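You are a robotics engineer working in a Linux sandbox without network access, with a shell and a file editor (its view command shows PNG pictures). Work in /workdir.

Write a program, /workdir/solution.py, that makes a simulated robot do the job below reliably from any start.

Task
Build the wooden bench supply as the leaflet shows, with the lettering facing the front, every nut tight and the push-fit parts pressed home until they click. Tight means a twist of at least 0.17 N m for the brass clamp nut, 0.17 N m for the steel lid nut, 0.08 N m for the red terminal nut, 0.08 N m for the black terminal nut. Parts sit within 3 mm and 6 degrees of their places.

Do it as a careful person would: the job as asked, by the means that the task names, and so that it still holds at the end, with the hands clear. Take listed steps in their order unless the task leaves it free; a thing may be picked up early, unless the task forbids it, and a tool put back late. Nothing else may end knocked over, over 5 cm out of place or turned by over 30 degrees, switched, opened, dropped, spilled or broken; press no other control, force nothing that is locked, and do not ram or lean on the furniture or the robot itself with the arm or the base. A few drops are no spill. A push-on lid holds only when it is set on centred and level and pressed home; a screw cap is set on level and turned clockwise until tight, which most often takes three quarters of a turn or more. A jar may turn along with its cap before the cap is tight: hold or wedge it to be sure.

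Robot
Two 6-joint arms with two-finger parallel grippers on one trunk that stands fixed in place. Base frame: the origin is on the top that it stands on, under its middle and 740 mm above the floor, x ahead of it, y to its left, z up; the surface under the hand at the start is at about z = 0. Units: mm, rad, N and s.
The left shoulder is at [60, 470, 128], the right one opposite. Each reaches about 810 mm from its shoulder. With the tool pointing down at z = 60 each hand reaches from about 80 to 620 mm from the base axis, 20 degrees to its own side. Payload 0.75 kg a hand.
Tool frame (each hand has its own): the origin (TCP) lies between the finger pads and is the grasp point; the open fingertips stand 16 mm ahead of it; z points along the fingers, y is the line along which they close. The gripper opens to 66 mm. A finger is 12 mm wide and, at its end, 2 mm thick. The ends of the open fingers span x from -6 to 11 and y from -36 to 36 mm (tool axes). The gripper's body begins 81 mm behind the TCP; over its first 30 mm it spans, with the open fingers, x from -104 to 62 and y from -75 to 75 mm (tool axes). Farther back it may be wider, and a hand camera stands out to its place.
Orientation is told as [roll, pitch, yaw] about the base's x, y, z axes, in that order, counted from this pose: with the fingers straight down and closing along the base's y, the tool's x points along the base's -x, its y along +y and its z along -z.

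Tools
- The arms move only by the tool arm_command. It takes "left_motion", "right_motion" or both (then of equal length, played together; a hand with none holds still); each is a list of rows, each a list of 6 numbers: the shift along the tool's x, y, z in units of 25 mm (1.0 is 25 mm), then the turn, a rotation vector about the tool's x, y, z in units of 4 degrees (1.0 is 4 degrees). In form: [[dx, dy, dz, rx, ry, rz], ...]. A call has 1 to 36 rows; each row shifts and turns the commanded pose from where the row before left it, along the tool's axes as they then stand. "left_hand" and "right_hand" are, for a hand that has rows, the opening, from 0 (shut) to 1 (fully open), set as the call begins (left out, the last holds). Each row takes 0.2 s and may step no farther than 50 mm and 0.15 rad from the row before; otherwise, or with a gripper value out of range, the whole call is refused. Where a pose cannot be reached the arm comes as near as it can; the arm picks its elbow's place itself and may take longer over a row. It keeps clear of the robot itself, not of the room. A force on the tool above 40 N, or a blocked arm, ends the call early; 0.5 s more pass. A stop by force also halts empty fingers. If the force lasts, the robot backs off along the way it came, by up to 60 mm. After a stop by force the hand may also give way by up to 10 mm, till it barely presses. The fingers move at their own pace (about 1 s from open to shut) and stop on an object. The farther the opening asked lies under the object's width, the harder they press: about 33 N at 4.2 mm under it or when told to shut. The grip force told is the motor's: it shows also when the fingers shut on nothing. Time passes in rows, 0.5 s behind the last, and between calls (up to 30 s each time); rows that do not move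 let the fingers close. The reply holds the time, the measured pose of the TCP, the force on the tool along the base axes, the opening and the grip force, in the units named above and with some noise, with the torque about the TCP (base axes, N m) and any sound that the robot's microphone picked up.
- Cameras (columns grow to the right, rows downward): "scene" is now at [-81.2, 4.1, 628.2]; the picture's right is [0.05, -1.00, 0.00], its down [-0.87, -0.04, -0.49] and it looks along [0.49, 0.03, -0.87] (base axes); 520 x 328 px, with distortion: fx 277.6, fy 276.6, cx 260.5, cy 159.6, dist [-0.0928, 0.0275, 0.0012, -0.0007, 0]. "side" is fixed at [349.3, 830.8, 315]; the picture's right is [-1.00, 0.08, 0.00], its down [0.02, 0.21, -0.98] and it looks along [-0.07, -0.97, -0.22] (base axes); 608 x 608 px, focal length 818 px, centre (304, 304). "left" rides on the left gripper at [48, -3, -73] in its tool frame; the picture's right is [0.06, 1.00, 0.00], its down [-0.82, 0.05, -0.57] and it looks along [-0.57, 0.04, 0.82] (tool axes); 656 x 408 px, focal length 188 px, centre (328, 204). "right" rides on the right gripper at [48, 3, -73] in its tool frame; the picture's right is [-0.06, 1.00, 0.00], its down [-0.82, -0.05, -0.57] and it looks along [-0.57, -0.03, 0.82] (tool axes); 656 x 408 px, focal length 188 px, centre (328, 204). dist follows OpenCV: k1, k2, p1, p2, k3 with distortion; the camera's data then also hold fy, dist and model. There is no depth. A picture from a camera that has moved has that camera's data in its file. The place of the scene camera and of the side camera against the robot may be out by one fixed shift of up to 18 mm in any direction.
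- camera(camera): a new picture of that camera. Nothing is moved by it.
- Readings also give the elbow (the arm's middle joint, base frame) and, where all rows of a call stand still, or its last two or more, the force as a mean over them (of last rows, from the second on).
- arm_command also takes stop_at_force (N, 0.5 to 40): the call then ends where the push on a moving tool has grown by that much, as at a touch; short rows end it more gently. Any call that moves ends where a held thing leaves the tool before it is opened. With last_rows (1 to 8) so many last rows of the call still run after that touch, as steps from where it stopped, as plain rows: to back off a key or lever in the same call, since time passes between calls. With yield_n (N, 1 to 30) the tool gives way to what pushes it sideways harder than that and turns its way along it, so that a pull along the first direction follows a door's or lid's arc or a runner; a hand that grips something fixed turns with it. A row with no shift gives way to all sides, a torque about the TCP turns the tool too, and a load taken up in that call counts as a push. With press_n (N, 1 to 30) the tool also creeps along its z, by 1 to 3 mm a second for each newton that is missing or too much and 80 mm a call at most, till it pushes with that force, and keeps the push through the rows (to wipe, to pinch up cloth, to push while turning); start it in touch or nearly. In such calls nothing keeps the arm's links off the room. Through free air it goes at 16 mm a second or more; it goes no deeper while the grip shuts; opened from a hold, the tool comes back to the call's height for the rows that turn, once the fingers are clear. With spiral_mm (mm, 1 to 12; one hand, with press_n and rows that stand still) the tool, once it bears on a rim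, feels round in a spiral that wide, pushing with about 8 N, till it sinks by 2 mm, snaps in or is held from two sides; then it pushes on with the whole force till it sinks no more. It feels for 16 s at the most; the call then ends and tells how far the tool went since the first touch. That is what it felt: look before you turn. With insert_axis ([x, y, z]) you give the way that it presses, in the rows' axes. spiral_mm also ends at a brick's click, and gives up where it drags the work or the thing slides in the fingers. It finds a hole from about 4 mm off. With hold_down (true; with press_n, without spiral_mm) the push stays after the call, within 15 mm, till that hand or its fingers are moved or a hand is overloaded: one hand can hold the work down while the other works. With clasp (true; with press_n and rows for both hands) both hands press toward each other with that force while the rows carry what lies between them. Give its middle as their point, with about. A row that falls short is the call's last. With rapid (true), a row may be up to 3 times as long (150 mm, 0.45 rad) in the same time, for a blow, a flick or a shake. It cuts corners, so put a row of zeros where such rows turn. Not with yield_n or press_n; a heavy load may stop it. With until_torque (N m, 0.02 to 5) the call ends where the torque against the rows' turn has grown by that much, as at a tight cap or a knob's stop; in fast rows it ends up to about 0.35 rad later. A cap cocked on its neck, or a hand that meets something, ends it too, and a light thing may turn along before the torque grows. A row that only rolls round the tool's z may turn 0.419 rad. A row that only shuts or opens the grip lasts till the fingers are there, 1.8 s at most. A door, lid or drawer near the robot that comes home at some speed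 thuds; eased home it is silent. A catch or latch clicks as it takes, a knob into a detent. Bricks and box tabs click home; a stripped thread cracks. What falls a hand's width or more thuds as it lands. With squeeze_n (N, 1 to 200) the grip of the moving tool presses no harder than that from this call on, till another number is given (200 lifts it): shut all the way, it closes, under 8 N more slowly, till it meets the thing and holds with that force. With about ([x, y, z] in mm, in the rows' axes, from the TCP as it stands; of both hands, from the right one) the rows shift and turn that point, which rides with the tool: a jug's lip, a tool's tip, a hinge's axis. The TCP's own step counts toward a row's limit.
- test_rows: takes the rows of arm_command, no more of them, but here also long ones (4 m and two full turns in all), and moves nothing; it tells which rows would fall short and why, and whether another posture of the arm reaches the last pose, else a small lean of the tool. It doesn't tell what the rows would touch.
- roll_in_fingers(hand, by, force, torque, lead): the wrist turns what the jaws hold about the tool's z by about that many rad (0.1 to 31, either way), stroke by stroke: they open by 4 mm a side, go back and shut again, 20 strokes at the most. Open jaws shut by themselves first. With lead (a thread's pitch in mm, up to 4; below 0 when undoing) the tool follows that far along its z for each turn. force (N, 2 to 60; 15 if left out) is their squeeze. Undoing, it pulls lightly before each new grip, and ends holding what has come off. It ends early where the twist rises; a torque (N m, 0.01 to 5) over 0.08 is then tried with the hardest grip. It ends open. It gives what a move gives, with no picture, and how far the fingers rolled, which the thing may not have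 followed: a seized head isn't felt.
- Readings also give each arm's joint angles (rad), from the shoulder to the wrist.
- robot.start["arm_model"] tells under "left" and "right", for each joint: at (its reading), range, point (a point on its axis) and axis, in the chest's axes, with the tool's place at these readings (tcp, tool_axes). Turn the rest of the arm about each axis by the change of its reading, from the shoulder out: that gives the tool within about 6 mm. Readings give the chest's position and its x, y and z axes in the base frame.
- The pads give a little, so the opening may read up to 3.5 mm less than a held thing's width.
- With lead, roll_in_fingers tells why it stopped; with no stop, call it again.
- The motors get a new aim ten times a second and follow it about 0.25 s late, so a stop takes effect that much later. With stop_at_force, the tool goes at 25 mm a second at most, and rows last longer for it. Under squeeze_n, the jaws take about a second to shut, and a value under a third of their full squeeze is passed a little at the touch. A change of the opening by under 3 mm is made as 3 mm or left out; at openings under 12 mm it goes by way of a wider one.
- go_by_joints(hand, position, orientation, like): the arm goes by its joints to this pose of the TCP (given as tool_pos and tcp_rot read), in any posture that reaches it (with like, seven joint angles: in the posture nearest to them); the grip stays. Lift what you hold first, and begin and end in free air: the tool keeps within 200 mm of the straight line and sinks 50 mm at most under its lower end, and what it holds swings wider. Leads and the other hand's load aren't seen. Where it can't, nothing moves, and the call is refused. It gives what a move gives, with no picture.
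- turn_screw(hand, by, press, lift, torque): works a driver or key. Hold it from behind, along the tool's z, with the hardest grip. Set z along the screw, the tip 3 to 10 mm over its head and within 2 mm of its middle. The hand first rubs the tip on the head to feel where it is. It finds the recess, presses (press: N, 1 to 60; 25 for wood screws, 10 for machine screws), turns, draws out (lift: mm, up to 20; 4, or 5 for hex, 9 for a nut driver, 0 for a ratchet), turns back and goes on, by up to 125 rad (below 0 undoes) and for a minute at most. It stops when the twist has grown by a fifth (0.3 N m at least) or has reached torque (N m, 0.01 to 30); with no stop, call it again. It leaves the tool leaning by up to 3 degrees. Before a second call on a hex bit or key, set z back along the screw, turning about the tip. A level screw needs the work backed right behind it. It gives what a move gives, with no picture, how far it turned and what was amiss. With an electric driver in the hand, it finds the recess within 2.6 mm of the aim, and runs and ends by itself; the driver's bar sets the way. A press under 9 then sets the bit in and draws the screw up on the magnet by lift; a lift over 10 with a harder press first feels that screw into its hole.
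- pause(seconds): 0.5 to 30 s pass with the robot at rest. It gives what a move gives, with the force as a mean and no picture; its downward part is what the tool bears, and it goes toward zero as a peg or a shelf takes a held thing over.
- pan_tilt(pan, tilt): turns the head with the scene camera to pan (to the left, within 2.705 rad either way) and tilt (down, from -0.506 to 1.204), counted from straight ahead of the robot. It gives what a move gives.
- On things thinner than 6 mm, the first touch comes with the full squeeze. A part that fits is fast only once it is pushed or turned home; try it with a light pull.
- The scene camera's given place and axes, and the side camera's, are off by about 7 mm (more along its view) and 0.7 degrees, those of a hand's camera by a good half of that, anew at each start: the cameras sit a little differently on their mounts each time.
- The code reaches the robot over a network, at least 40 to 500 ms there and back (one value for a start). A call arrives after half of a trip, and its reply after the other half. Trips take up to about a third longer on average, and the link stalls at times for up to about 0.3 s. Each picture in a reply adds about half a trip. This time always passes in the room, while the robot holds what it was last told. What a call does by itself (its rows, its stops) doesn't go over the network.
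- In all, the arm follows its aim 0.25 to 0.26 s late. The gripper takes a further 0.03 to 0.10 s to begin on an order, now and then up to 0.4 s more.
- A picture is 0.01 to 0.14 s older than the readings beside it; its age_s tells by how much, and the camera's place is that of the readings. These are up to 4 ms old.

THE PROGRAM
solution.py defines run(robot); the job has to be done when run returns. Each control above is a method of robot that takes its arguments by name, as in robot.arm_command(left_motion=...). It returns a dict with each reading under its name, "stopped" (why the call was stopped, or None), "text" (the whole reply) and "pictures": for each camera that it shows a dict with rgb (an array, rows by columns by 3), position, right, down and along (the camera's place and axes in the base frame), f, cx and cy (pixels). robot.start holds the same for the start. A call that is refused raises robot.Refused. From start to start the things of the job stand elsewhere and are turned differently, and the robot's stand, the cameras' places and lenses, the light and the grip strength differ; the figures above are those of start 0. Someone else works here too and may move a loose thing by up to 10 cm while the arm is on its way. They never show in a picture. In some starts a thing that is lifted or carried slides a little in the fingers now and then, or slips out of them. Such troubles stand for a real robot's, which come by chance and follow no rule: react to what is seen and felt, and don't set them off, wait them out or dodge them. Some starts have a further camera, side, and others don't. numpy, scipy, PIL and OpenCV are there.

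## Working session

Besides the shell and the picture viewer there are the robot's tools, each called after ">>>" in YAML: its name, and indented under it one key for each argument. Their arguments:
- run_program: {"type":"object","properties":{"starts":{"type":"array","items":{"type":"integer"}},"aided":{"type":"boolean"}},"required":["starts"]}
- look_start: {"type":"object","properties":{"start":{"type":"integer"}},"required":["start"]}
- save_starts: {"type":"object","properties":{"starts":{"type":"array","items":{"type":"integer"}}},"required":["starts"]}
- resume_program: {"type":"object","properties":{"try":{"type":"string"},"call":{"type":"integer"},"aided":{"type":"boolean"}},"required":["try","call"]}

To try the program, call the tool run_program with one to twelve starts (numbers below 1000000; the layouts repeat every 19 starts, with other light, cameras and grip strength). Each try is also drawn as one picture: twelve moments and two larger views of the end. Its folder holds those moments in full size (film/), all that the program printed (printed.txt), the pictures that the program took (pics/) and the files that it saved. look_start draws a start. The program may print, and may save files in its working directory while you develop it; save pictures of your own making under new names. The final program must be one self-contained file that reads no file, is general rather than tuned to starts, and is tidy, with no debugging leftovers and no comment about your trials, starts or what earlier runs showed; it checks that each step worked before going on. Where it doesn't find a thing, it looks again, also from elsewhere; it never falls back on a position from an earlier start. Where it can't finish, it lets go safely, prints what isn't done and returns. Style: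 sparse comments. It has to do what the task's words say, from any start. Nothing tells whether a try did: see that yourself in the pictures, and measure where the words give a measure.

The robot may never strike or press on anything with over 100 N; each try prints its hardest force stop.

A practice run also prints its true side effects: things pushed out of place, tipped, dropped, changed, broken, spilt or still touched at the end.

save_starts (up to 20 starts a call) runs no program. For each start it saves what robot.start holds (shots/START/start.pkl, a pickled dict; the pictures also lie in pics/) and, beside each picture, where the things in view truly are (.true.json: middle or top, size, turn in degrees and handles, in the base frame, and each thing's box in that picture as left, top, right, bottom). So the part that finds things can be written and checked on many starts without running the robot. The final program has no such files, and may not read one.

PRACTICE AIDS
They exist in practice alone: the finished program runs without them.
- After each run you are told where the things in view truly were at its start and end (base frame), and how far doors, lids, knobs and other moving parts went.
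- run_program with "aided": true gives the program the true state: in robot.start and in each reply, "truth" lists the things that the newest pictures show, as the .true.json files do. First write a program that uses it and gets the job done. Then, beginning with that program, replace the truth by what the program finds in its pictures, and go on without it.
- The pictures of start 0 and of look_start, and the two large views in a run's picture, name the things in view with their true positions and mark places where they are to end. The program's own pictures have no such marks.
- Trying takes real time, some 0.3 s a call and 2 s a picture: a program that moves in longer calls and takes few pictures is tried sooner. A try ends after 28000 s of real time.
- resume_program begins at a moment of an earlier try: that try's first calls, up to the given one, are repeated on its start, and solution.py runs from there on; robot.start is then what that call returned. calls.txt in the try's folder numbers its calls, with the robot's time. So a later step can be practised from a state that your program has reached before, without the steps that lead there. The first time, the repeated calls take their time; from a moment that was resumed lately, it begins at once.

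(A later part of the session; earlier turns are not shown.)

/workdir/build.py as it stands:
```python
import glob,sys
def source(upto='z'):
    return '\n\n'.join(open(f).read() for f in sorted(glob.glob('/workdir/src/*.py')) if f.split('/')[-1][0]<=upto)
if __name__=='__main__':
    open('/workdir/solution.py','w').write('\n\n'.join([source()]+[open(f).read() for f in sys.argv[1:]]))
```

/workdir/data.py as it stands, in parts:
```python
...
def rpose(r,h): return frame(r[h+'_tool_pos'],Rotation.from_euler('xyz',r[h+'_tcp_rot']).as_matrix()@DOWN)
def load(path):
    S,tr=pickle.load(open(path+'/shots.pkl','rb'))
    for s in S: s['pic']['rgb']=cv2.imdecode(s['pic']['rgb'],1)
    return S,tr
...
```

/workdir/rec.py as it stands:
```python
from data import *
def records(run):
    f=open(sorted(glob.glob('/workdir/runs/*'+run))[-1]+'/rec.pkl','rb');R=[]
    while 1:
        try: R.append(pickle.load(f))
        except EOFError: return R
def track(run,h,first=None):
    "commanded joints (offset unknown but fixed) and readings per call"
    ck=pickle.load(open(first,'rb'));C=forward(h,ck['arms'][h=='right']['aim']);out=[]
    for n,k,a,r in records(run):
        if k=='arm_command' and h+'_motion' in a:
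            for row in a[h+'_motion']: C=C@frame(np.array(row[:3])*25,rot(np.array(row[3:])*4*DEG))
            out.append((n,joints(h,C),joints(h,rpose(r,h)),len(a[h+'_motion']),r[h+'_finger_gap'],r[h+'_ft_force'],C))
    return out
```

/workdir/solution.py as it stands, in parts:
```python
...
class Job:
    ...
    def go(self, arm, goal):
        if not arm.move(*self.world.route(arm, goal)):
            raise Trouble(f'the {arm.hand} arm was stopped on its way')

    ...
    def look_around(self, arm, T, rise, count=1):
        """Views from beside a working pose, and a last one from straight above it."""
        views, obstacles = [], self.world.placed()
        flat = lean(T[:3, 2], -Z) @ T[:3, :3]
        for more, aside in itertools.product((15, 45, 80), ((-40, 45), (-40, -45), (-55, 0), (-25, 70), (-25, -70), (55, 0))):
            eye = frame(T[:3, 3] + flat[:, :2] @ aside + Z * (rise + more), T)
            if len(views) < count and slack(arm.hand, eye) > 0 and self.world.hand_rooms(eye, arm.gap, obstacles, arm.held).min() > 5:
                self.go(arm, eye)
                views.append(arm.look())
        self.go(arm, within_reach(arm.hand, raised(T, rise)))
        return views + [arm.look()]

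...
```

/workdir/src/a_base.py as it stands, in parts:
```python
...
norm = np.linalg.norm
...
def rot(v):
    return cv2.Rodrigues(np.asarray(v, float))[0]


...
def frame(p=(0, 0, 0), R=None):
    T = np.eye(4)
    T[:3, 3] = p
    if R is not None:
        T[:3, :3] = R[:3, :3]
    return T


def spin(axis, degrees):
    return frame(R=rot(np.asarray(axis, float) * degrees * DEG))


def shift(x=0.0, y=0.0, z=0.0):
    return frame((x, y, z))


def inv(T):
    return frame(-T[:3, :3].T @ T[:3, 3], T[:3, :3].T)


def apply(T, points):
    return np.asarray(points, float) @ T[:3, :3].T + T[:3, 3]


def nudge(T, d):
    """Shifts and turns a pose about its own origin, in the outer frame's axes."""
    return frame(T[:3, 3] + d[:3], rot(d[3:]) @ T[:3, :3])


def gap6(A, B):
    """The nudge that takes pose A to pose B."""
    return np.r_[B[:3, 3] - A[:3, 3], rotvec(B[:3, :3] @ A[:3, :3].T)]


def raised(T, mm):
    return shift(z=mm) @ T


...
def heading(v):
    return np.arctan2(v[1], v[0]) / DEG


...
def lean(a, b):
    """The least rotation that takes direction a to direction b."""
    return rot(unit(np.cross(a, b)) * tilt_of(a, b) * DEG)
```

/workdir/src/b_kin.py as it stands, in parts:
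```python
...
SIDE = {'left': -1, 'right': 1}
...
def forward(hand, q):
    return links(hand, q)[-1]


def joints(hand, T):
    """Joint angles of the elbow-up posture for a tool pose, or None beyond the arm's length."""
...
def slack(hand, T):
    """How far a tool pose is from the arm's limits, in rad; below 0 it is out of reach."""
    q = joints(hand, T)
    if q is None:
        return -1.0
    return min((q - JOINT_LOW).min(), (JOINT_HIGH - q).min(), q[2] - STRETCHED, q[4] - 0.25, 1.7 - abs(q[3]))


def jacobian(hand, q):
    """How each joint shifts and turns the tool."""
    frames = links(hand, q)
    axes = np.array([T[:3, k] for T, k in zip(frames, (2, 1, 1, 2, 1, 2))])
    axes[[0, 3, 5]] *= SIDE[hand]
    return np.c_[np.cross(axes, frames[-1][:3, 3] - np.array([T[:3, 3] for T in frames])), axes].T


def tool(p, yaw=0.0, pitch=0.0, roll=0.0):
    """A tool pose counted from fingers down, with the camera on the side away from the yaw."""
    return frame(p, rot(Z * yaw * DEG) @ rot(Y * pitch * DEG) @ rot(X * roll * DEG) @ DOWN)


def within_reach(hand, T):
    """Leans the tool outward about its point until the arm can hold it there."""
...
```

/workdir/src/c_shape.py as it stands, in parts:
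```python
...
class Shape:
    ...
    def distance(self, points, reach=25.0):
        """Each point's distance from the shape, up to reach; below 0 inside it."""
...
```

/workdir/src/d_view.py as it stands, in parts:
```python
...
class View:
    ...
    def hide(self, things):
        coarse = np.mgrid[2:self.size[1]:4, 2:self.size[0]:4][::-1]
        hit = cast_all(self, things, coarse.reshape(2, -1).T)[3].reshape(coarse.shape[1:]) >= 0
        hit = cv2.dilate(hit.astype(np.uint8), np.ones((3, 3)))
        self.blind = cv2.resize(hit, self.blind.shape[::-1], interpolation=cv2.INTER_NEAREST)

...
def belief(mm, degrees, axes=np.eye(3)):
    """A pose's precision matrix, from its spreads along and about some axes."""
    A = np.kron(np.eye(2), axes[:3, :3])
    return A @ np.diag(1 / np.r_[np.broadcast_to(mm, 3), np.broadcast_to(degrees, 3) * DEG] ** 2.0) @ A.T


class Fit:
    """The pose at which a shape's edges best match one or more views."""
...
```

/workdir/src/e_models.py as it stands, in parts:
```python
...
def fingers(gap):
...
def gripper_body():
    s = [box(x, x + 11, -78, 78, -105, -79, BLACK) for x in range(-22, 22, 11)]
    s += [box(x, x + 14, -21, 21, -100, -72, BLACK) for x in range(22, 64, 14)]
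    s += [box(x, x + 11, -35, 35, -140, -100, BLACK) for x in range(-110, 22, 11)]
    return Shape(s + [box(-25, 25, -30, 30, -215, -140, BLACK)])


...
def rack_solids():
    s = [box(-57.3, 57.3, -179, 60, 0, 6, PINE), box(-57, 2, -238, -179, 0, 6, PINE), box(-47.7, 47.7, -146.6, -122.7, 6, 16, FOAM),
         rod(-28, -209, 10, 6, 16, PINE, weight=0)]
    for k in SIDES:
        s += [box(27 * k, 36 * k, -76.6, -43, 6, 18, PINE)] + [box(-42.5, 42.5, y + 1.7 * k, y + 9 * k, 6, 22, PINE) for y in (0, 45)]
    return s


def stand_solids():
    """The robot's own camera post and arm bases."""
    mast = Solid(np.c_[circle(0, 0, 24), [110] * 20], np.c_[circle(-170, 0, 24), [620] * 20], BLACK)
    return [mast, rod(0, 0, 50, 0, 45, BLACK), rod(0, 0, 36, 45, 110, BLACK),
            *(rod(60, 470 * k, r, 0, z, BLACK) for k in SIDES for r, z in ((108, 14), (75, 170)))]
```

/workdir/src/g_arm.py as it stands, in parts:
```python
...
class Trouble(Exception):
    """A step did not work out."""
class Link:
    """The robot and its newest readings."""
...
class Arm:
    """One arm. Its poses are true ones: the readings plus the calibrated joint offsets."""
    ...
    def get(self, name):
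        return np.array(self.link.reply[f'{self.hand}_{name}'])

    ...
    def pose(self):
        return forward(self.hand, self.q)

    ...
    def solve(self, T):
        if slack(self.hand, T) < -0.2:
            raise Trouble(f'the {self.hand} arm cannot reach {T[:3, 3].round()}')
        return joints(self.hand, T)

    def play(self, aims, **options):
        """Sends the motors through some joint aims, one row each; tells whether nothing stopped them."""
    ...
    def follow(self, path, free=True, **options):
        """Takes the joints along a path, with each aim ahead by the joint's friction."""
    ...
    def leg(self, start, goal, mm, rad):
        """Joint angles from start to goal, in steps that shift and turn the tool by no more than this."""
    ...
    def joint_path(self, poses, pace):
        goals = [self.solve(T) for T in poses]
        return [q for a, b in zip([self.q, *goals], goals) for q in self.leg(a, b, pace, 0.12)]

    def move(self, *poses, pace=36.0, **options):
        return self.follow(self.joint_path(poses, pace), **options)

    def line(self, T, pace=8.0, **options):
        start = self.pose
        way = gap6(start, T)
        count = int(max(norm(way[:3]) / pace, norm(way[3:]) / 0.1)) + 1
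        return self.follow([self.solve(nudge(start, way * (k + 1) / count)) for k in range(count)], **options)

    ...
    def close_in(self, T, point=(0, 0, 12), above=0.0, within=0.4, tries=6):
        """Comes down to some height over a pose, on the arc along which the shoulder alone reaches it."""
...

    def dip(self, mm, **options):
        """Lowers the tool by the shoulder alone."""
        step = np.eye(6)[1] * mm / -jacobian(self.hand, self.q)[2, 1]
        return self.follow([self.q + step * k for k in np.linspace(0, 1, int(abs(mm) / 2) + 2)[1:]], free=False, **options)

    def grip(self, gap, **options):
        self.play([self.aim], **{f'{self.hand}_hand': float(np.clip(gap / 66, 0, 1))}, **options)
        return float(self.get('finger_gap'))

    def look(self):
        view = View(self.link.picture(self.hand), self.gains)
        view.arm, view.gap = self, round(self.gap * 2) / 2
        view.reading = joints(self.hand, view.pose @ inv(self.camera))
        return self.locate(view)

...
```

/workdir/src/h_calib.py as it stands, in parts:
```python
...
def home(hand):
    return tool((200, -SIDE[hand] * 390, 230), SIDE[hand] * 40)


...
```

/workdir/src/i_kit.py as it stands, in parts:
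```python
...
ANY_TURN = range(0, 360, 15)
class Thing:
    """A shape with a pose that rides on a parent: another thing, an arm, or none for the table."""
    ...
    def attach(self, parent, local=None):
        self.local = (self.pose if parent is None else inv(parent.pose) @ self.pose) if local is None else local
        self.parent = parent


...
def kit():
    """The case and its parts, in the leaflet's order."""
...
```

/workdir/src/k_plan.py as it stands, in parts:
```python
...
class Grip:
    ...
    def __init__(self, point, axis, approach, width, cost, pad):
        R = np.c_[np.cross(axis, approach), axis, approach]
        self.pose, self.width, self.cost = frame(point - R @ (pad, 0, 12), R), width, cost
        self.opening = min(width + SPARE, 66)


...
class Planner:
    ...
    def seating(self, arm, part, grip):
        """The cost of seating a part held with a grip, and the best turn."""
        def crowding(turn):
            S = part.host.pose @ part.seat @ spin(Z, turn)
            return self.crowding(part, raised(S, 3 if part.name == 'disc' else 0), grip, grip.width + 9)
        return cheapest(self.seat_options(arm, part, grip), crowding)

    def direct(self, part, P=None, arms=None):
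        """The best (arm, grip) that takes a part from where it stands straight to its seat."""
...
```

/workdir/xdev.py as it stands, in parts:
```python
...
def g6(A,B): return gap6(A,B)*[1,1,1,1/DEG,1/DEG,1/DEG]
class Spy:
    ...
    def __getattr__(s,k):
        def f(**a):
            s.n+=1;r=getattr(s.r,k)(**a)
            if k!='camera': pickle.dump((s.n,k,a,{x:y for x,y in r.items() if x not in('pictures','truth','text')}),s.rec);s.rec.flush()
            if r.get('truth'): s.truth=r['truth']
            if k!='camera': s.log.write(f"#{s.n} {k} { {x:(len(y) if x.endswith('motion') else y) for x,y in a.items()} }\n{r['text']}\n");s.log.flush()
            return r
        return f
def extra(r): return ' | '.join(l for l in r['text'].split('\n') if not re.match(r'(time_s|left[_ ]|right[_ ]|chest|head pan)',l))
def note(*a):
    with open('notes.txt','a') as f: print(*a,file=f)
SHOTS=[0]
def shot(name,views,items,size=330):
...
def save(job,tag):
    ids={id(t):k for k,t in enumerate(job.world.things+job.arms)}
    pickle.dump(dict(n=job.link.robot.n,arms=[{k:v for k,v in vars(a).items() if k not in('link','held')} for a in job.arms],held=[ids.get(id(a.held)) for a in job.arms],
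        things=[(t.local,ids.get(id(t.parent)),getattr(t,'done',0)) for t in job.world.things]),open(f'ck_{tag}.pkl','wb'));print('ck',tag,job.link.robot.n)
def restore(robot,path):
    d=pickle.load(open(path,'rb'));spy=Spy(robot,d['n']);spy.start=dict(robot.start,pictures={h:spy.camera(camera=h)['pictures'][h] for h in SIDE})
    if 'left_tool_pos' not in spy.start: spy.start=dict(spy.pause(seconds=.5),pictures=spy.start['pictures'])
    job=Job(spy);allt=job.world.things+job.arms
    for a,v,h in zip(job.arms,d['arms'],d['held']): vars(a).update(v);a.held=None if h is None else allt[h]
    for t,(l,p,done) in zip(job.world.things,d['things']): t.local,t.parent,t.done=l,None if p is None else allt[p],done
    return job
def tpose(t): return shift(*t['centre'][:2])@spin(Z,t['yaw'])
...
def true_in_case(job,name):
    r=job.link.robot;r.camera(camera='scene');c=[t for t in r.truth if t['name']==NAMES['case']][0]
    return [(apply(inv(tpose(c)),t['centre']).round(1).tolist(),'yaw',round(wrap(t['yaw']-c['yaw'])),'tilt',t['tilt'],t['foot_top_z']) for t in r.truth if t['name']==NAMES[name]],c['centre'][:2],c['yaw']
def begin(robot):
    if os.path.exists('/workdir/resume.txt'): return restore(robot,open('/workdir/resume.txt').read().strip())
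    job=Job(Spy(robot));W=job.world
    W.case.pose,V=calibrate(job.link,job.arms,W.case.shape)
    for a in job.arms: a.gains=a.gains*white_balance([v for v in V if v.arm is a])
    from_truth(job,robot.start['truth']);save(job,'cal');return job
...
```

```bash
cd /workdir && cat > src/j_world.py <<'E'
# ---------------------------------------------------------------- clearance and paths

MARGIN = 14.0


@functools.lru_cache(None)
def hand_points(gap):
    """Points on the gripper, and the berth that each one needs."""
    points = np.r_[fingers(gap).skin(3.0), gripper_body().skin(9.0)]
    return points, 0.4 + 0.04 * (16.5 - points[:, 2])


class World:
    """What is known of the things on the table."""

    def __init__(self):
        self.case, self.parts = kit()
        self.rack, self.stand = Thing('rack', rack_solids()), Thing('stand', stand_solids())
        self.stand.pose = np.eye(4)
        self.things = [self.case, *self.parts, self.rack, self.stand]

    def placed(self, *without):
        """(shape, pose) of every thing whose place is known and that no hand holds."""
        return [(t.shape, t.pose) for t in self.things
                if t.local is not None and t not in without and not isinstance(t.parent, Arm)]

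    @staticmethod
    def rooms(points, berth, obstacles):
        """The spare room between some points and the table and each obstacle."""
        middle = (points.min(0) + points.max(0)) / 2
        reach = norm(points - middle, axis=1).max() + 28
        return np.array([(points[:, 2] - berth).min()] + [
            (shape.distance(apply(inv(T), points), 28.0) - berth).min()
            for shape, T in obstacles if norm(apply(T, shape.middle) - middle) < reach + shape.radius])

    def hand_rooms(self, T, gap, obstacles, held=None):
        points, berth = hand_points(round(gap))
        if held:
            skin = apply(held.local, held.shape.skin(5.0))
            points, berth = np.r_[points, skin], np.r_[berth, np.full(len(skin), 2.0)]
        return self.rooms(apply(T, points), berth, obstacles)

    def room(self, arm, T, obstacles):
        return self.hand_rooms(T, arm.gap, obstacles, arm.held).min()

    def route(self, arm, goal):
        """Poses that lead an arm to the goal clear of everything; near the ends it may be as close as they are."""
        obstacles, start = self.placed(), arm.pose
        ends = [(T[:3, 3], self.room(arm, T, obstacles)) for T in (start, goal)]
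        best, most = [], -np.inf
        for rise in (None, 0, 35, 70, 110, 160):
            level = max(start[2, 3], goal[2, 3]) + (rise or 0)
            via = [] if rise is None else [within_reach(arm.hand, raised(T, level - T[2, 3]))
                                           for T in (start, goal) if level > T[2, 3] + 1]
            if all(slack(arm.hand, T) > -0.1 for T in via):
                spare = np.inf
                for T in (forward(arm.hand, q) for q in arm.joint_path(via + [goal], 14.0)):
                    needed = min(MARGIN, *(r - 1.5 + 0.5 * norm(T[:2, 3] - p[:2]) for p, r in ends))
                    spare = min(spare, self.room(arm, T, obstacles) - needed)
                    if spare < min(most, 0):
                        break
                if spare > most:
                    best, most = via, spare
                if spare >= 0:
                    break
        return best + [goal]
E
python3 - <<'E'
s=open('/workdir/src/g_arm.py').read()
old=s[s.index("    def move(self"):s.index("    def line(self")]
new='''    def move(self, *poses, pace=36.0, **options):
        """Goes through some poses, resting at each so that no corner is cut."""
        goals, path = [self.solve(T) for T in poses], []
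        for a, b in zip([self.q, *goals], goals):
            path += [a, a][:len(path)] + self.leg(a, b, pace, 0.12)
        return self.follow(path, **options)

'''
s=s.replace(old,new);open('/workdir/src/g_arm.py','w').write(s)
E
cat > src/m_job.py <<'E'
# ---------------------------------------------------------------- handling parts

PROBES = [(0, 0)] * 2 + [(r * np.cos(a), r * np.sin(a)) for r, n in ((1.2, 6), (2.3, 9)) for a in np.arange(n) * 4.2 * 2 * np.pi / n]


class Hands:
    """Looking at parts, taking them and letting them go."""

    def __init__(self, robot):
        self.link, self.world = Link(robot), World()
        self.arms = [Arm(self.link, hand) for hand in SIDE]
        self.planner = Planner(self.world, self.arms)

    def other(self, arm):
        return self.arms[1 - self.arms.index(arm)]

    def go(self, arm, goal):
        if not arm.move(*self.world.route(arm, goal)):
            raise Trouble(f'the {arm.hand} arm was stopped on its way')

    def park(self, arm):
        if norm(gap6(arm.pose, home(arm.hand))[:3]) > 30:
            self.go(arm, home(arm.hand))

    def look_around(self, arm, T, rise, count=1):
        """Views from beside a working pose, and a last one from straight above it."""
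        views, obstacles = [], self.world.placed()
        flat = lean(T[:3, 2], -Z) @ T[:3, :3]
        for more, aside in itertools.product((15, 45, 80), ((-40, 45), (-40, -45), (-55, 0), (-25, 70), (-25, -70), (55, 0))):
            eye = frame(T[:3, 3] + flat[:, :2] @ aside + Z * (rise + more), T)
            if len(views) < count and slack(arm.hand, eye) > 0 and self.world.room(arm, eye, obstacles) > MARGIN:
                self.go(arm, eye)
                views.append(arm.look())
        self.go(arm, within_reach(arm.hand, raised(T, rise)))
        return views + [arm.look()]

    def fit(self, thing, views, prior, anchor, guess=None, spans=(8, 4, 2)):
        others = [(s, T) for s, T in self.world.placed(thing)
                  if norm(apply(T, s.middle) - anchor[:3, 3]) < s.radius + thing.shape.radius + 80]
        return Fit(thing.shape, views, anchor if guess is None else guess, prior, others, spans, anchor)

    def measure(self, part, views):
        """Refines the pose of a loose part."""
        prior = belief((6, 6, 2), (1.5, 1.5, 0.1 if part.turns is ANY_TURN else 8))
        guesses = [shift(*d) @ part.pose for d in (0 * Z, 5 * X, -5 * X, 5 * Y, -5 * Y)]
        fit = max((self.fit(part, views, prior, part.pose, g) for g in guesses), key=lambda f: f.score)
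        part.pose = fit.pose
        return fit

    def track(self, host, views, mm=3.0):
        """Moves the case, with all that is on it, to where the views show one of its members."""
        case = self.world.case
        member = inv(case.pose) @ host.pose
        level = shift(*case.pose[:2, 3]) @ spin(Z, heading(case.pose[:3, 0])) @ member
        fit = self.fit(host, views, belief((mm, mm, 1.5), (0.5, 0.5, mm / 1.5)), level, host.pose, (6, 3, 2))
        for reach in (7, 16, 28):
            if fit.score > 0.27:
                break
            guesses = [nudge(level, np.r_[rot(Z * k * np.pi / 3) @ X * reach, 0, 0, (-1) ** k * reach / 150]) for k in range(6)]
            prior = belief((20, 20, 1.5), (0.5, 0.5, 10))
            fit = max(fit, *(self.fit(host, views, prior, level, g, (16, 10, 6, 3, 2)) for g in guesses), key=lambda f: f.score)
        if fit.score < 0.18:
            raise Trouble(f'the {host.name} is not where it was')
        case.pose = fit.pose @ inv(member)
        return fit

    def clear_height(self, arm, part, T):
        """How far above a working pose the open hand is clear of everything."""
        top = apply(part.pose, part.shape.corners)[:, 2].max() - apply(T, (0, 0, 16.5))[2]
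        obstacles = self.world.placed()
        return next((h for h in top + np.arange(20, 80, 10) if self.world.room(arm, raised(T, h), obstacles) > 7), top + 80)

    def pick(self, arm, part, grip):
        T = part.pose @ grip.pose
        top = apply(part.pose, part.shape.corners)[:, 2].max() - apply(T, (0, 0, 16.5))[2]
        arm.grip(grip.opening)
        arm.line(raised(T, max(top + 5, 9)), 6.0)
        arm.line(raised(T, 8), 4.0)
        arm.close_in(T, within=0.6, tries=4)
        self.clasp(arm, part, grip)
        arm.line(raised(arm.pose, 25), 5.0)

    def clasp(self, arm, part, grip):
        """Shuts the fingers, which centre the part between them."""
        gap = arm.grip(0)
        if not grip.width - 4.5 < gap < grip.width + 2.5:
            arm.grip(grip.opening)
            raise Trouble(f'the {part.name} did not come between the fingers')
        arm.held, arm.width = part, grip.width
        part.attach(arm)
        point = apply(part.local, grip.point)
        squared = frame(point * (1, 0, 1), lean(part.local[:3, :3] @ grip.pose[:3, 1], Y))
        part.local = squared @ shift(*-point) @ part.local

    def check_hold(self, arm, view):
        """Refines how a part lies in the fingers."""
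        part = arm.held
        fit = Fit(part.shape, [view], view.tool @ part.local, belief((1.5, 0.25, 0.8), (0.6, 2.5, 0.6), view.tool))
        part.local = inv(view.tool) @ fit.pose
        return fit

    def let_go(self, arm, parent=None, local=None):
        part = arm.held
        part.attach(parent, local)
        arm.grip(arm.width + 9)
        arm.held = None
        arm.line(raised(arm.pose, 30), 6.0)


class Assembly(Hands):
    """Bringing a held part onto its seat and fixing it there."""

    def observe(self, arm, mm=1.5):
        part, view = arm.held, arm.look()
        self.check_hold(arm, view)
        view.hide([(fingers(view.gap), view.tool), (part.shape, view.tool @ part.local)])
        self.track(part.host, [view], mm)

    def seat_pose(self, arm):
        """The tool's pose at which the held part sits on its seat."""
        part = arm.held
        return part.host.pose @ part.seat @ spin(Z, part.turn) @ inv(part.local)

    def height(self, part):
        return (inv(part.host.pose @ part.seat) @ part.pose)[2, 3]

    def present(self, arm, grip):
        part = arm.held
        part.turn, = self.planner.seating(arm, part, grip)[1]
        views = self.look_around(arm, self.seat_pose(arm), part.entry + 16)
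        for view in views:
            view.hide([(fingers(view.gap), view.tool), (part.shape, view.tool @ part.local)])
        self.check_hold(arm, views[-1])
        self.track(part.host, views)

    def engage(self, arm, entry, depth):
        """Feels the held part past an edge at some height over its seat, until it is this much deeper."""
        part = arm.held
        for k, probe in enumerate(PROBES):
            if self.height(part) > entry + 12:
                arm.line(raised(self.seat_pose(arm), entry + 9), 4.0)
            arm.close_in(shift(*probe, entry) @ self.seat_pose(arm), part.local[:3, 3], 3.0)
            for _ in range(3):
                before = self.height(part)
                arm.dip(min(before - entry + depth + 1.5, 9))
                if self.height(part) < entry - depth or before - self.height(part) < 0.5:
                    break
            self.observe(arm)
            if self.height(part) < entry - depth:
                return
            arm.dip(-5)
        raise Trouble(f'the {part.name} would not go in')

    def lower(self, arm, height=0.0):
        part = arm.held
        for _ in range(5):
            before = self.height(part)
            if before > height + 7:
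                arm.line(raised(self.seat_pose(arm), height + 3), 3.0, free=False)
            else:
                arm.dip(before - height + 1.5)
            if self.height(part) < height + 0.7:
                break
        return self.height(part)
E
python3 - <<'E'
s=open('/workdir/src/k_plan.py').read()
s=s.replace("self.pose, self.width, self.cost = frame(point - R @ (pad, 0, 12), R), width, cost","self.point, self.width, self.cost = point, width, cost\n        self.pose = frame(point - R @ (pad, 0, 12), R)")
open('/workdir/src/k_plan.py','w').write(s)
s=open('/workdir/xdev.py').read()
s=s.replace("job=Job(spy)","job=Assembly(spy)").replace("job=Job(Spy(robot))","job=Assembly(Spy(robot))")
s=s.replace("            if r.get('truth'): s.truth=r['truth']\n","""            if r.get('truth'):
                s.truth=r['truth']
                for t in s.truth:
                    if 'case' in t['name']:
                        c=np.r_[t['centre'][:2],t['yaw']]
                        if 'c' in vars(s) and abs(c-s.c).max()>1.5: print('   ! case moved',c-s.c,'by call',s.n)
                        if 'c' not in vars(s) or abs(c-s.c).max()>1.5: s.c=c
""")
open('/workdir/xdev.py','w').write(s)
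E
cat > xskill.py <<'E'
def hook(cls,name,after,before=lambda *a,**k:None):
    f=getattr(cls,name)
    def g(*a,**k):
        b=before(*a,**k);r=f(*a,**k);after(r,b,*a,**k);return r
    setattr(cls,name,g)
def perr(p): return g6(np.eye(4),inv(p.host.pose@p.seat@spin(Z,getattr(p,'turn',0)))@p.pose)
def _m(F,P0,job,p,V,*a,**k): shot(p.name+' pick %.2f'%F.score,V,[(p.shape,p.pose)]);print(f' measure {p.name} {F.score:.2f}',g6(P0,p.pose))
hook(Hands,'measure',_m,lambda job,p,*a,**k:p.pose)
def _t(F,P0,job,p,V,*a,**k): shot(p.name+' host %.2f'%F.score,V,[(p.shape,p.pose)]);note(f'   track {p.name} {F.score:.2f}',g6(P0,p.pose))
hook(Hands,'track',_t,lambda job,p,*a,**k:p.pose)
def _h(F,L,job,arm,v): p=arm.held;shot(p.name+' held %.2f'%F.score,[v],[(p.shape,v.tool@p.local)]);note(f'   hold {F.score:.2f}',g6(L,p.local))
hook(Hands,'check_hold',_h,lambda job,arm,v:arm.held.local)
def _c(e,n,arm,*a,**k):
    if arm.held: print(f'  #{arm.link.robot.n} close_in({arm.link.robot.n-n})',perr(arm.held))
hook(Arm,'close_in',_c,lambda arm,*a,**k:arm.link.robot.n)
hook(Arm,'dip',lambda r,b,arm,mm,**k:arm.held and mm>0 and print('     dip %.1f'%mm,perr(arm.held)[:3],arm.get('ft_force').round(),extra(arm.link.reply)))
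hook(Assembly,'observe',lambda r,b,job,arm,*a,**k:print('     seen',perr(arm.held)))
def fetch(job,p):
    cost,(arm,grip)=job.planner.direct(p);job.park(job.other(arm));arm.grip(66)
    T=p.pose@grip.pose;print(p.name,arm.hand,'cost %.1f'%cost);job.measure(p,job.look_around(arm,T,job.clear_height(arm,p,T)))
    job.pick(arm,p,grip);job.check_hold(arm,arm.look());print('  gap',arm.get('finger_gap'),'vs plan',g6(inv(grip.pose),p.local))
    return arm,grip
def state(job,arm,p,tag): print('  ',tag,perr(p),'F',arm.get('ft_force'),'M',arm.get('wrist_torque')*100,arm.get('finger_gap'),extra(job.link.reply))
E
sed -i "s/things=\[(t.local,ids.get(id(t.parent)),getattr(t,'done',0)) for t in job.world.things\]/things=[(t.local,ids.get(id(t.parent)),getattr(t,'done',0)) for t in job.world.things],turns=[getattr(t,'turn',0) for t in job.world.things]/; s/^    return job$/    for t,u in zip(job.world.things,d.get('turns',[])): t.turn=u\n    return job/" xdev.py
cat > e4.py <<'E'
def run(robot):
    job=begin(robot);l,r=job.arms
    for n,stages in(('transformer',((44,5),(17,5))),('disc',((14,4),)),('brass nut',((10,2.5),))):
        p=part(job,n);arm,grip=fetch(job,p);job.present(arm,grip)
        for s in stages: job.engage(arm,*s)
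        if n=='brass nut': break
        print('lower',job.lower(arm,2*(n=='disc')));job.let_go(arm,p.host,p.seat);print(true_in_case(job,n));save(job,n)
    print(true_in_case(job,'brass nut'));save(job,'nut')
    for k in range(6):
        arm.play([arm.aim+np.eye(6)[5]*SIDE[arm.hand]*.85]*2);state(job,arm,p,'roll')
    print(true_in_case(job,'brass nut'))
E
echo /workdir/runs/019_start7/ck_cal.pkl > resume.txt; python3 build.py xdev.py xskill.py e4.py
```

```text
(no output)
```

>>> resume_program:
  try: "019_start7"
  call: 56
  aided: true

```text
start 7: the program crashed; ended at 408 s after 262 calls; force stops 0; side effects: ws disc is still touched; picture: runs/020_start7/film.png
truly, at the start (base frame, mm): plywood supply case middle [301.0, -66.0, 46.0], turned -89.0 degrees; ring transformer middle [153.0, 69.0, 15.0], turned -88.0 degrees; steel clamp disc middle [245.0, 185.0, 18.0], turned -87.0 degrees; green regulator board middle [130.0, 174.0, 8.0], turned -130.0 degrees; cream front panel middle [456.0, 170.0, 36.0], turned -87.0 degrees; black back panel middle [501.0, 173.0, 36.0], turned -87.0 degrees; plywood supply lid middle [396.0, -333.0, 17.0], turned -88.0 degrees; brass clamp nut middle [238.0, 64.0, 8.0], turned 22.0 degrees; blue smoothing capacitor middle [191.0, 267.0, 11.0], turned -45.0 degrees; finned heat sink middle [259.0, 234.0, 9.0], turned 3.0 degrees; steel lid nut middle [384.0, 40.0, 8.0], turned 89.0 degrees; steel lid nut middle [375.0, -204.0, 8.0], turned -78.0 degrees; black panel voltmeter middle [227.0, -265.0, 12.0], turned 16.0 degrees; red rocker switch middle [305.0, -218.0, 8.0], turned -47.0 degrees; blue charging outlet middle [115.0, -353.0, 8.0], turned 114.0 degrees; white voltage knob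 middle [54.0, -68.0, 9.0], turned -142.0 degrees
truly, at the end (base frame, mm): plywood supply case middle [299.0, -65.0, 46.0], turned -89.0 degrees; ring transformer middle [341.0, -65.0, 28.0], turned -119.0 degrees; steel clamp disc middle [341.0, -67.0, 64.0], turned -93.0 degrees; green regulator board middle [130.0, 174.0, 8.0], turned -130.0 degrees; cream front panel middle [456.0, 170.0, 36.0], turned -87.0 degrees; black back panel middle [501.0, 173.0, 36.0], turned -87.0 degrees; plywood supply lid middle [396.0, -333.0, 17.0], turned -88.0 degrees; brass clamp nut middle [238.0, 64.0, 8.0], turned 22.0 degrees; blue smoothing capacitor middle [191.0, 267.0, 11.0], turned -45.0 degrees; finned heat sink middle [259.0, 234.0, 9.0], turned 3.0 degrees; steel lid nut middle [384.0, 40.0, 8.0], turned 89.0 degrees; steel lid nut middle [375.0, -204.0, 8.0], turned -78.0 degrees; black panel voltmeter middle [227.0, -265.0, 12.0], turned 16.0 degrees; red rocker switch middle [305.0, -218.0, 8.0], turned -47.0 degrees; blue charging outlet middle [115.0, -353.0, 8.0], turned 114.0 degrees; white voltage knob middle [54.0, -68.0, 9.0], turned -142.0 degrees
.2 11.2 -0.8  0.5  0.4]
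  #216 close_in(5) [ 0.2 -1.3 16.9  0.3  0.1 -0.1]
     dip 8.4 [-0.  -1.6 14. ] [-2.  5.  2.] 
     dip 5.5 [-0.1 -1.1 12.9] [ 2. -2.  2.] 
     dip 4.4 [-0.6 -1.1 11.9] [-3.  6.  0.] 
     seen [-1.  -0.9 12.  -0.   0.7 -0.3]
  #229 close_in(8) [-0.2  1.  17.4 -0.4 -0.   0. ]
     dip 8.9 [ 1.5  1.5 14.7] [-1.  0.  6.] 
     dip 6.2 [ 1.3  1.5 14.7] [-3.  7.  3.] 
     seen [ 2.1  2.  14.7 -0.5 -0.5  0.1]
  #238 close_in(5) [ 0.2 -2.2 16.2  0.  -0.6  0.1]
     dip 7.7 [ 1.4 -1.4 14.3] [ 1. -2.  8.] 
     dip 5.8 [ 1.2 -1.6 14.3] [-2.  5.  3.] 
     seen [ 1.  -1.8 14.4  0.2 -0.6  0.1]
  #250 close_in(8) [ 2.   2.  18.1 -0.5 -0.4  0. ]
     dip 9.0 [ 2.9  2.7 14.4] [-1.  3.  6.] 
     dip 5.9 [ 2.4  2.6 14.4] [-3.  4.  5.] 
     seen [ 2.6  2.7 14.  -0.4 -0.5  0.1]
  #261 close_in(7) [-0.4 -1.9 19.2 -0.  -0.8 -0. ]
     dip 9.0 [-1.7 -1.5 15.7] [ 1. -0.  2.] 
     dip 7.2 [-1.7 -1.8 14. ] [-1.  1.  5.] 
     dip 5.5 [-2.1 -2.  14.2] [-2.  5.  2.] 
     seen [-2.2 -2.  14.4 -0.1  0.1  0. ]
  #273 close_in(7) [ 1.9  1.9 16.6  0.3  0.1 -0.3]
     dip 8.1 [ 4.1  1.  14.2] [-2.  7.  2.] 
     dip 5.7 [ 3.7  0.7 14.2] [-2.  3.  6.] 
     seen [ 3.8  0.7 14.2 -0.1 -0.  -0.2]
  #283 close_in(6) [-1.8 -0.8 16.6  0.1 -0.2  0.1]
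     dip 8.1 [-1.  -0.  11.7] [ 0. -2.  3.] 
     dip 3.2 [-1.  -0.1 11.5] [-2.  2.  1.] 
     seen [-1.3 -0.3 11.8  0.3 -0.2  0.3]
   ! case moved [-2.  1.  0.] by call 287
  #294 close_in(7) [ 2.5  0.1 16.7 -0.6 -0.6  0.2]
     dip 8.2 [ 3.3  0.3 14.7] [-3.  4.  4.] 
     dip 6.2 [ 3.7  0.7 14.6] [ 0. -0.  5.] 
     seen [ 5.1  1.1 14.1 -0.3 -1.2 -0.1]
  #303 close_in(5) [-2.  -0.  16.8 -0.2 -0.5  0.2]
     dip 8.3 [-2.1 -0.9 13.9] [-4.  7.  2.] 
     dip 5.4 [-2.5 -1.1 13.9] [-2.  4.  2.] 
     seen [-2.6 -1.3 14.1 -0.2 -0.2  0.1]
  #314 close_in(7) [ 2.1 -0.3 16.   0.2 -0.1 -0. ]
     dip 7.5 [ 1.5  0.3 14.2] [-5.  7.  2.] 
     dip 5.7 [ 2.2  0.3 14.3] [-0.  1.  5.] 
     seen [ 2.4  0.3 14.3  0.5  0.  -0.1]
Traceback (most recent call last):
  File "solution.py", line 1454, in run
    for s in stages: job.engage(arm,*s)
                     ~~~~~~~~~~^^^^^^^^
  File "solution.py", line 1338, in engage
    raise Trouble(f'the {part.name} would not go in')
<run_path>.Trouble: the disc would not go in
```

```bash
cd /workdir && head -42 runs/020_start7/printed.txt; head -30 runs/020_start7/notes.txt
```

```text
transformer right cost 0.9
 measure transformer 0.41 [-0.9  0.   1.   0.  -0.1 -0. ]
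  gap 55.4 vs plan [-1.3 -0.5 -0.9  0.1 -0.7 -0. ]
  #86 close_in(7) [-0.6 -0.8 45.  -0.2  0.5  0.1]
     dip 7.5 [ 0.6 -0.8 37.3] [-3. -6. -4.] 
     seen [ 0.6 -0.7 37.  -0.3 -0.2  0.1]
  #96 close_in(7) [ 0.8  0.4 18.9  0.1  0.2  0. ]
     dip 8.4 [ 1.1 -0.1 12.9] [-2. -5. -2.] 
     dip 2.4 [ 1.2 -0.1 12.8] [-3. -4. -2.] 
     seen [ 0.7 -0.2 13.3 -0.  -0.3  0. ]
  #105 close_in(5) [-1.3  0.  20.7  0.1  0.4  0. ]
     dip 9.0 [ 1.3 -0.8 10.9] [-2. -4. -3.] 
     seen [ 0.3 -0.4 10.7  0.  -0.9  0.1]
     dip 3.4 [ 0.6 -0.2  1.9] [-3. -4.  4.] 
     dip 3.4 [ 0.6 -0.2  1.8] [-3. -3.  4.] 
     dip 3.3 [ 0.6 -0.2  1.8] [-3. -3.  4.] 
     dip 3.3 [ 0.6 -0.2  1.8] [-4. -4.  2.] 
lower 1.8432534507722753
([([0.0, 41.0, 28.0], 'yaw', -29, 'tilt', 0, [13.0, 43.0])], [300.0, -67.0], -90.0)
ck transformer 115
disc left cost 2.5
 measure disc 0.47 [-2.1  1.6 -0.2 -0.3  0.2 -0. ]
  gap 41.8 vs plan [-1.2 -0.2 -3.5 -0.3  0.   0.1]
  #139 close_in(3) [ 0.7  0.2 17.7 -0.  -0.4 -0. ]
     dip 9.0 [ 0.9  0.3 12.7] [-6. 12.  2.] 
     dip 4.2 [ 0.9  0.4 12.5] [-5.  9.  6.] 
     seen [ 0.7 -0.  13.2 -1.2  1.9  0.3]
  #150 close_in(7) [ 0.2  0.2 16.  -0.2  0.  -0.1]
     dip 7.5 [ 0.   0.9 13.7] [-2.  1.  4.] 
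     dip 5.2 [-0.6  0.8 13.4] [-4.  6.  2.] 
     seen [-0.7  0.7 13.8 -0.7  1.2  0. ]
  #161 close_in(7) [-0.7  1.7 17.7  0.2 -0.3 -0. ]
     dip 9.0 [-0.6  1.6 14.3] [-5.  9.  3.] 
     dip 5.8 [ 1.   2.9 14.1] [ 2. -4.  9.] 
     seen [ 0.9  2.7 14.1 -0.2  0.2 -0.1]
  #173 close_in(8) [ 1.9 -0.7 16.7  0.1 -0.5  0.2]
     dip 8.2 [ 1.8 -0.9 14.3] [-4.  6.  4.] 
     dip 5.8 [ 2.8 -0.2 14.5] [-2.  7.  4.] 
     seen [ 2.5 -0.5 14.7  0.1 -0.3  0.3]
  #184 close_in(7) [-0.7  0.1 16.9  0.5 -0.3 -0. ]
     dip 8.4 [-1.2 -0.7 12.8] [-3.  4.  0.] 
     dip 4.3 [-1.5 -1.  13.2] [-4.  5. -0.] 
   hold 0.32 [ 0.1 -0.5 -0.2  0.1 -0.4 -0. ]
   hold 0.00 [-0.  0. -0.  0. -0. -0.]
   track case 0.48 [-0.1 -0.2 -0.   0.1 -0.2 -0. ]
   hold 0.36 [-0.  -0.1  0.   0.  -0.2  0. ]
   track case 0.44 [-0.  -0.1  0.2 -0.   0.   0. ]
   hold 0.35 [ 0.1  0.2 -0.5  0.1 -0.1  0. ]
   track case 0.37 [-0.4 -0.5 -0.   0.   0.  -0.1]
   hold 0.34 [-0.1  0.   0.1  0.1 -0.1  0. ]
   track case 0.34 [-0.8 -0.5  0.1  0.  -0.  -0.1]
   hold 0.60 [-0.  -0.2  0.6 -0.3 -0.2  0.1]
   hold 0.00 [ 0.  0.  0.  0.  0. -0.]
   track case 0.37 [ 0.   0.9 -0.3 -0.1  0.1  0. ]
   hold 0.70 [ 0.4 -0.3 -0.6 -0.1  1.9  0. ]
   track case 0.36 [-0.1  0.2 -0.1 -0.   0.1 -0.1]
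   hold 0.72 [-0.1 -0.  -0.2 -0.1  1.2  0.1]
   track case 0.36 [ 0.1 -0.1 -0.1 -0.  -0.  -0. ]
   hold 0.69 [ 0.1  0.  -0.1  0.1  0.6 -0. ]
   track case 0.35 [ 0.1 -0.   0.  -0.  -0.  -0. ]
   hold 0.70 [ 0.1 -0.  -0.2  0.   0.2 -0. ]
   track case 0.34 [ 0.1 -0.1 -0.   0.   0.  -0. ]
   hold 0.71 [-0. -0. -0. -0. -0.  0.]
   track case 0.32 [-0.1  0.4  0.2  0.  -0.1  0.1]
   hold 0.68 [-0.1  0.   0.1 -0.   0.3 -0. ]
   track case 0.34 [-0.2 -0.2  0.1 -0.   0.1 -0. ]
   hold 0.66 [ 0.1 -0.  -0.2 -0.   0.2 -0. ]
   track case 0.33 [ 0.2  0.3 -0.2 -0.  -0.   0. ]
   hold 0.67 [ 0.1 -0.  -0.2  0.   0.2  0. ]
   track case 0.32 [-0.3 -0.2  0.   0.  -0.   0. ]
   hold 0.68 [-0.2  0.   0.3  0.  -0.3 -0. ]
   track case 0.34 [-0.4  0.4 -0.1 -0.   0.   0.1]
```

```bash
cd /workdir && ls runs/*/out.pkl && cat > t.py <<'E'
from rec import *
out=pickle.load(open(sorted(glob.glob('runs/*/out.pkl'))[-1],'rb'))
A=np.array([o[1]-o[2] for o in out]);tau=np.array([-jacobian('right',o[2]).T@np.r_[o[4]/1000,o[5]] for o in out]);tag=[o[0] for o in out]
for j in range(6):
    m=np.array([t==j or t=='p' for t in tag]) if j<5 else np.ones(len(tag),bool)
    k,b=np.polyfit(A[m,j],tau[m,j],1);print(j,'kp %.1f b %.3f'%(k,b),'res %.3f'%np.std(tau[m,j]-k*A[m,j]-b),'range mrad',(A[m,j].min()*1e3).round(1),(A[m,j].max()*1e3).round(1),'tau',tau[m,j].min().round(2),tau[m,j].max().round(2))
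for o,a,t in list(zip(out,A,tau))[-18::2]: print(o[0],a*1e3,t,o[4],forward('right',o[2])[:3,3])
R=records('020_start7')
for h in SIDE:
    T=np.array([-jacobian(h,joints(h,rpose(r,h))).T@np.r_[np.array(r[h+'_ft_force'])/1000,r[h+'_wrist_torque']] for n,k,a,r in R if h+'_motion' in a]);print(h,np.percentile(T,[5,95],axis=0))
E
python3 t.py
```

```text
runs/017_start7/out.pkl
0 kp 23.1 b -0.084 res 0.107 range mrad -2.6 10.9 tau -0.28 0.29
1 kp 147.5 b 0.127 res 2.333 range mrad -15.6 55.6 tau -0.81 11.06
2 kp 128.7 b 1.480 res 0.805 range mrad -20.0 11.2 tau -1.75 3.17
3 kp 10.3 b -0.072 res 0.075 range mrad -2.6 13.9 tau -0.19 0.17
4 kp 129.8 b -0.853 res 0.667 range mrad -17.4 15.4 tau -3.25 0.84
5 kp 3.5 b 0.022 res 0.045 range mrad -11.1 2.2 tau -0.1 0.12
t [-5.06 12.73  3.04  3.34 -0.91 -6.14] [-0.12  0.8   0.84 -0.02  0.11  0.05] [0.  1.  2.4] [ 130.7 -151.1   22.1]
p [ 0.38 25.07 -1.66 -0.4   2.56 -5.26] [-0.28  3.71  1.51 -0.05 -0.58  0.04] [-1.43 -2.96 12.26] [ 131.2 -154.4   15.3]
p [ 1.47 51.84  2.97 -2.11 -4.8  -5.02] [-0.11  8.82  2.35 -0.13 -2.3  -0.05] [ -2.95 -10.85  30.93] [ 131.3 -154.4   15.3]
p [ 1.52 14.76 -0.09 -2.59  0.42  2.19] [-0.16  2.8   1.4  -0.09 -0.48 -0.03] [-0.86 -1.19  9.58] [ 130.7 -153.9   15.2]
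p [ 0.34 44.17  0.75 -0.08 -0.92 -0.6 ] [-0.24  7.35  1.94 -0.09 -1.96  0.05] [-2.59 -8.95 25.76] [ 130.7 -153.9   15.2]
p [0. 0. 0. 0. 0. 0.] [ 0.03 11.06  3.17  0.05 -2.91  0.06] [ -2.55 -12.7   38.68] [ 130.8 -153.7   15.2]
p [-1.15 28.87  1.6   2.41 -2.55 -2.67] [ 0.17  5.97  0.99  0.12 -1.97 -0.  ] [-1.51 -9.17 21.46] [ 130.8 -153.7   15.2]
p [ -0.57  52.04  11.24   1.7  -17.35  -2.62] [ 0.04 10.42  2.18 -0.04 -3.25 -0.04] [ -3.19 -14.23  37.03] [ 130.9 -153.6   15.2]
p [ -1.08 -15.6    5.08   1.14  -4.45  -2.83] [-0.05 -0.58  0.31 -0.06  0.51 -0.01] [ 0.31  2.24 -2.57] [ 132.3 -146.2   37.5]
left [[-0.57 -1.55 -2.1  -0.21 -1.75 -0.09]
 [ 0.58  2.57  2.6   0.19  2.1   0.08]]
right [[-0.39 -2.9  -2.56 -0.2  -1.12 -0.08]
 [ 0.4   1.53  2.3   0.22  2.19  0.09]]
```

```bash
cd /workdir && head -3 runs/020_start7/calls.txt; tail -2 runs/020_start7/calls.txt; python3 - <<'E'
s=open('/workdir/src/g_arm.py').read()
old=s[s.index("    def dip(self"):s.index("    def grip(self")]
new='''    def dip(self, mm, newtons=0.0, wiggle=0.0, **options):
        """Lowers the tool by the shoulder alone, and on by what makes it push, while the wrist circles by some mm."""
        J = jacobian(self.hand, self.q)
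        lever = -J[2, 1]
        step = np.eye(6)[1] * (mm / lever + newtons * lever / STIFFNESS)
        path = [self.q + step * k for k in np.linspace(0, 1, min(int(abs(step[1] * lever) / 2), 6) + 2)[1:]]
        for k in range(1, 28 * (wiggle > 0)):
            aside = wiggle * min(k / 14, 1, (27 - k) / 3) * np.array([np.cos(k * 0.9), np.sin(k * 0.9)])
            path.append(self.q + step + np.r_[0, 0, 0, np.linalg.solve(J[:2, 3:5], aside), 0])
        return self.follow(path, free=False, **options)

'''
s=s.replace(old,new).replace("/ 1000\n","/ 1000\nSTIFFNESS = 230000.0\n",1);open('/workdir/src/g_arm.py','w').write(s)
s=open('/workdir/src/m_job.py').read()
s=s.replace("""        for view in views:
            view.hide([(fingers(view.gap), view.tool), (part.shape, view.tool @ part.local)])
        self.check_hold(arm, views[-1])
""","""        self.check_hold(arm, views[-1])
        for view in views:
            view.hide([(fingers(view.gap), view.tool), (part.shape, view.tool @ part.local)])
""")
old=s[s.index("            arm.close_in(shift(*probe"):s.index("            self.observe(arm)\n            if self.height(part) < entry - depth")]
new='''            arm.close_in(shift(*probe, entry) @ self.seat_pose(arm), part.local[:3, 3], 3.0, 0.6, 4)
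            for newtons, wiggle in ((2, 0), (4, 0), (5, 1.2), (7, 2.2)):
                arm.dip(np.clip(self.height(part) - entry + depth, 1, 9), newtons, wiggle)
                if self.height(part) < entry - depth:
                    break
'''
s=s.replace(old,new)
s=s.replace("PROBES = [(0, 0)] * 2 + [(r * np.cos(a), r * np.sin(a)) for r, n in ((1.2, 6), (2.3, 9)) for a in np.arange(n) * 4.2 * 2 * np.pi / n]","PROBES = [(0, 0), (0, 0), (1.5, 0), (-1.5, 0), (0, 1.5), (0, -1.5)]")
old=s[s.index("        for _ in range(5):\n            before = self.height(part)"):s.index("        return self.height(part)\n")]
new='''        if self.height(part) > height + 8:
            arm.line(raised(self.seat_pose(arm), height + 3), 3.0, free=False)
        for newtons, wiggle in ((2, 0), (5, 0), (6, 1.2), (9, 2)):
            if self.height(part) > height + 1.0:
                arm.dip(min(self.height(part) - height, 5), newtons, wiggle)
'''
s=s.replace(old,new);open('/workdir/src/m_job.py','w').write(s)
s=open('/workdir/xskill.py').read()
s=s.replace("lambda r,b,arm,mm,**k:arm.held and mm>0 and print('     dip %.1f'%mm,","lambda r,b,arm,mm,*a,**k:arm.held and mm>0 and print('     dip %.1f'%mm,*a,")
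open('/workdir/xskill.py','w').write(s)
E
sed -i "s/in(('transformer',((44,5),(17,5))),('disc',((14,4),))/in(('disc',((14,4),))/" e4.py; sed -i "s/(('disc',((14,4),)),('brass nut',((10,2.5),)))/(('disc',((14,4),)),('brass nut',((10,2.5),)))/" e4.py
cat > res.sh <<'E'
#!/bin/bash
# res.sh run tag script : resume from a checkpoint
cd /workdir; p=$(ls -d runs/$1* | tail -1); echo /workdir/$p/ck_$2.pkl > resume.txt; python3 build.py xdev.py xskill.py $3
python3 -c "
import pickle;print('$p'[5:],pickle.load(open('$p/ck_$2.pkl','rb'))['n'])"
E
chmod +x res.sh; ./res.sh 020 transformer e4.py
```

```text
1 2.8 s arm_command
2 3.0 s camera
3 5.7 s arm_command
317 406.2 s camera
318 407.8 s arm_command
020_start7 115
```

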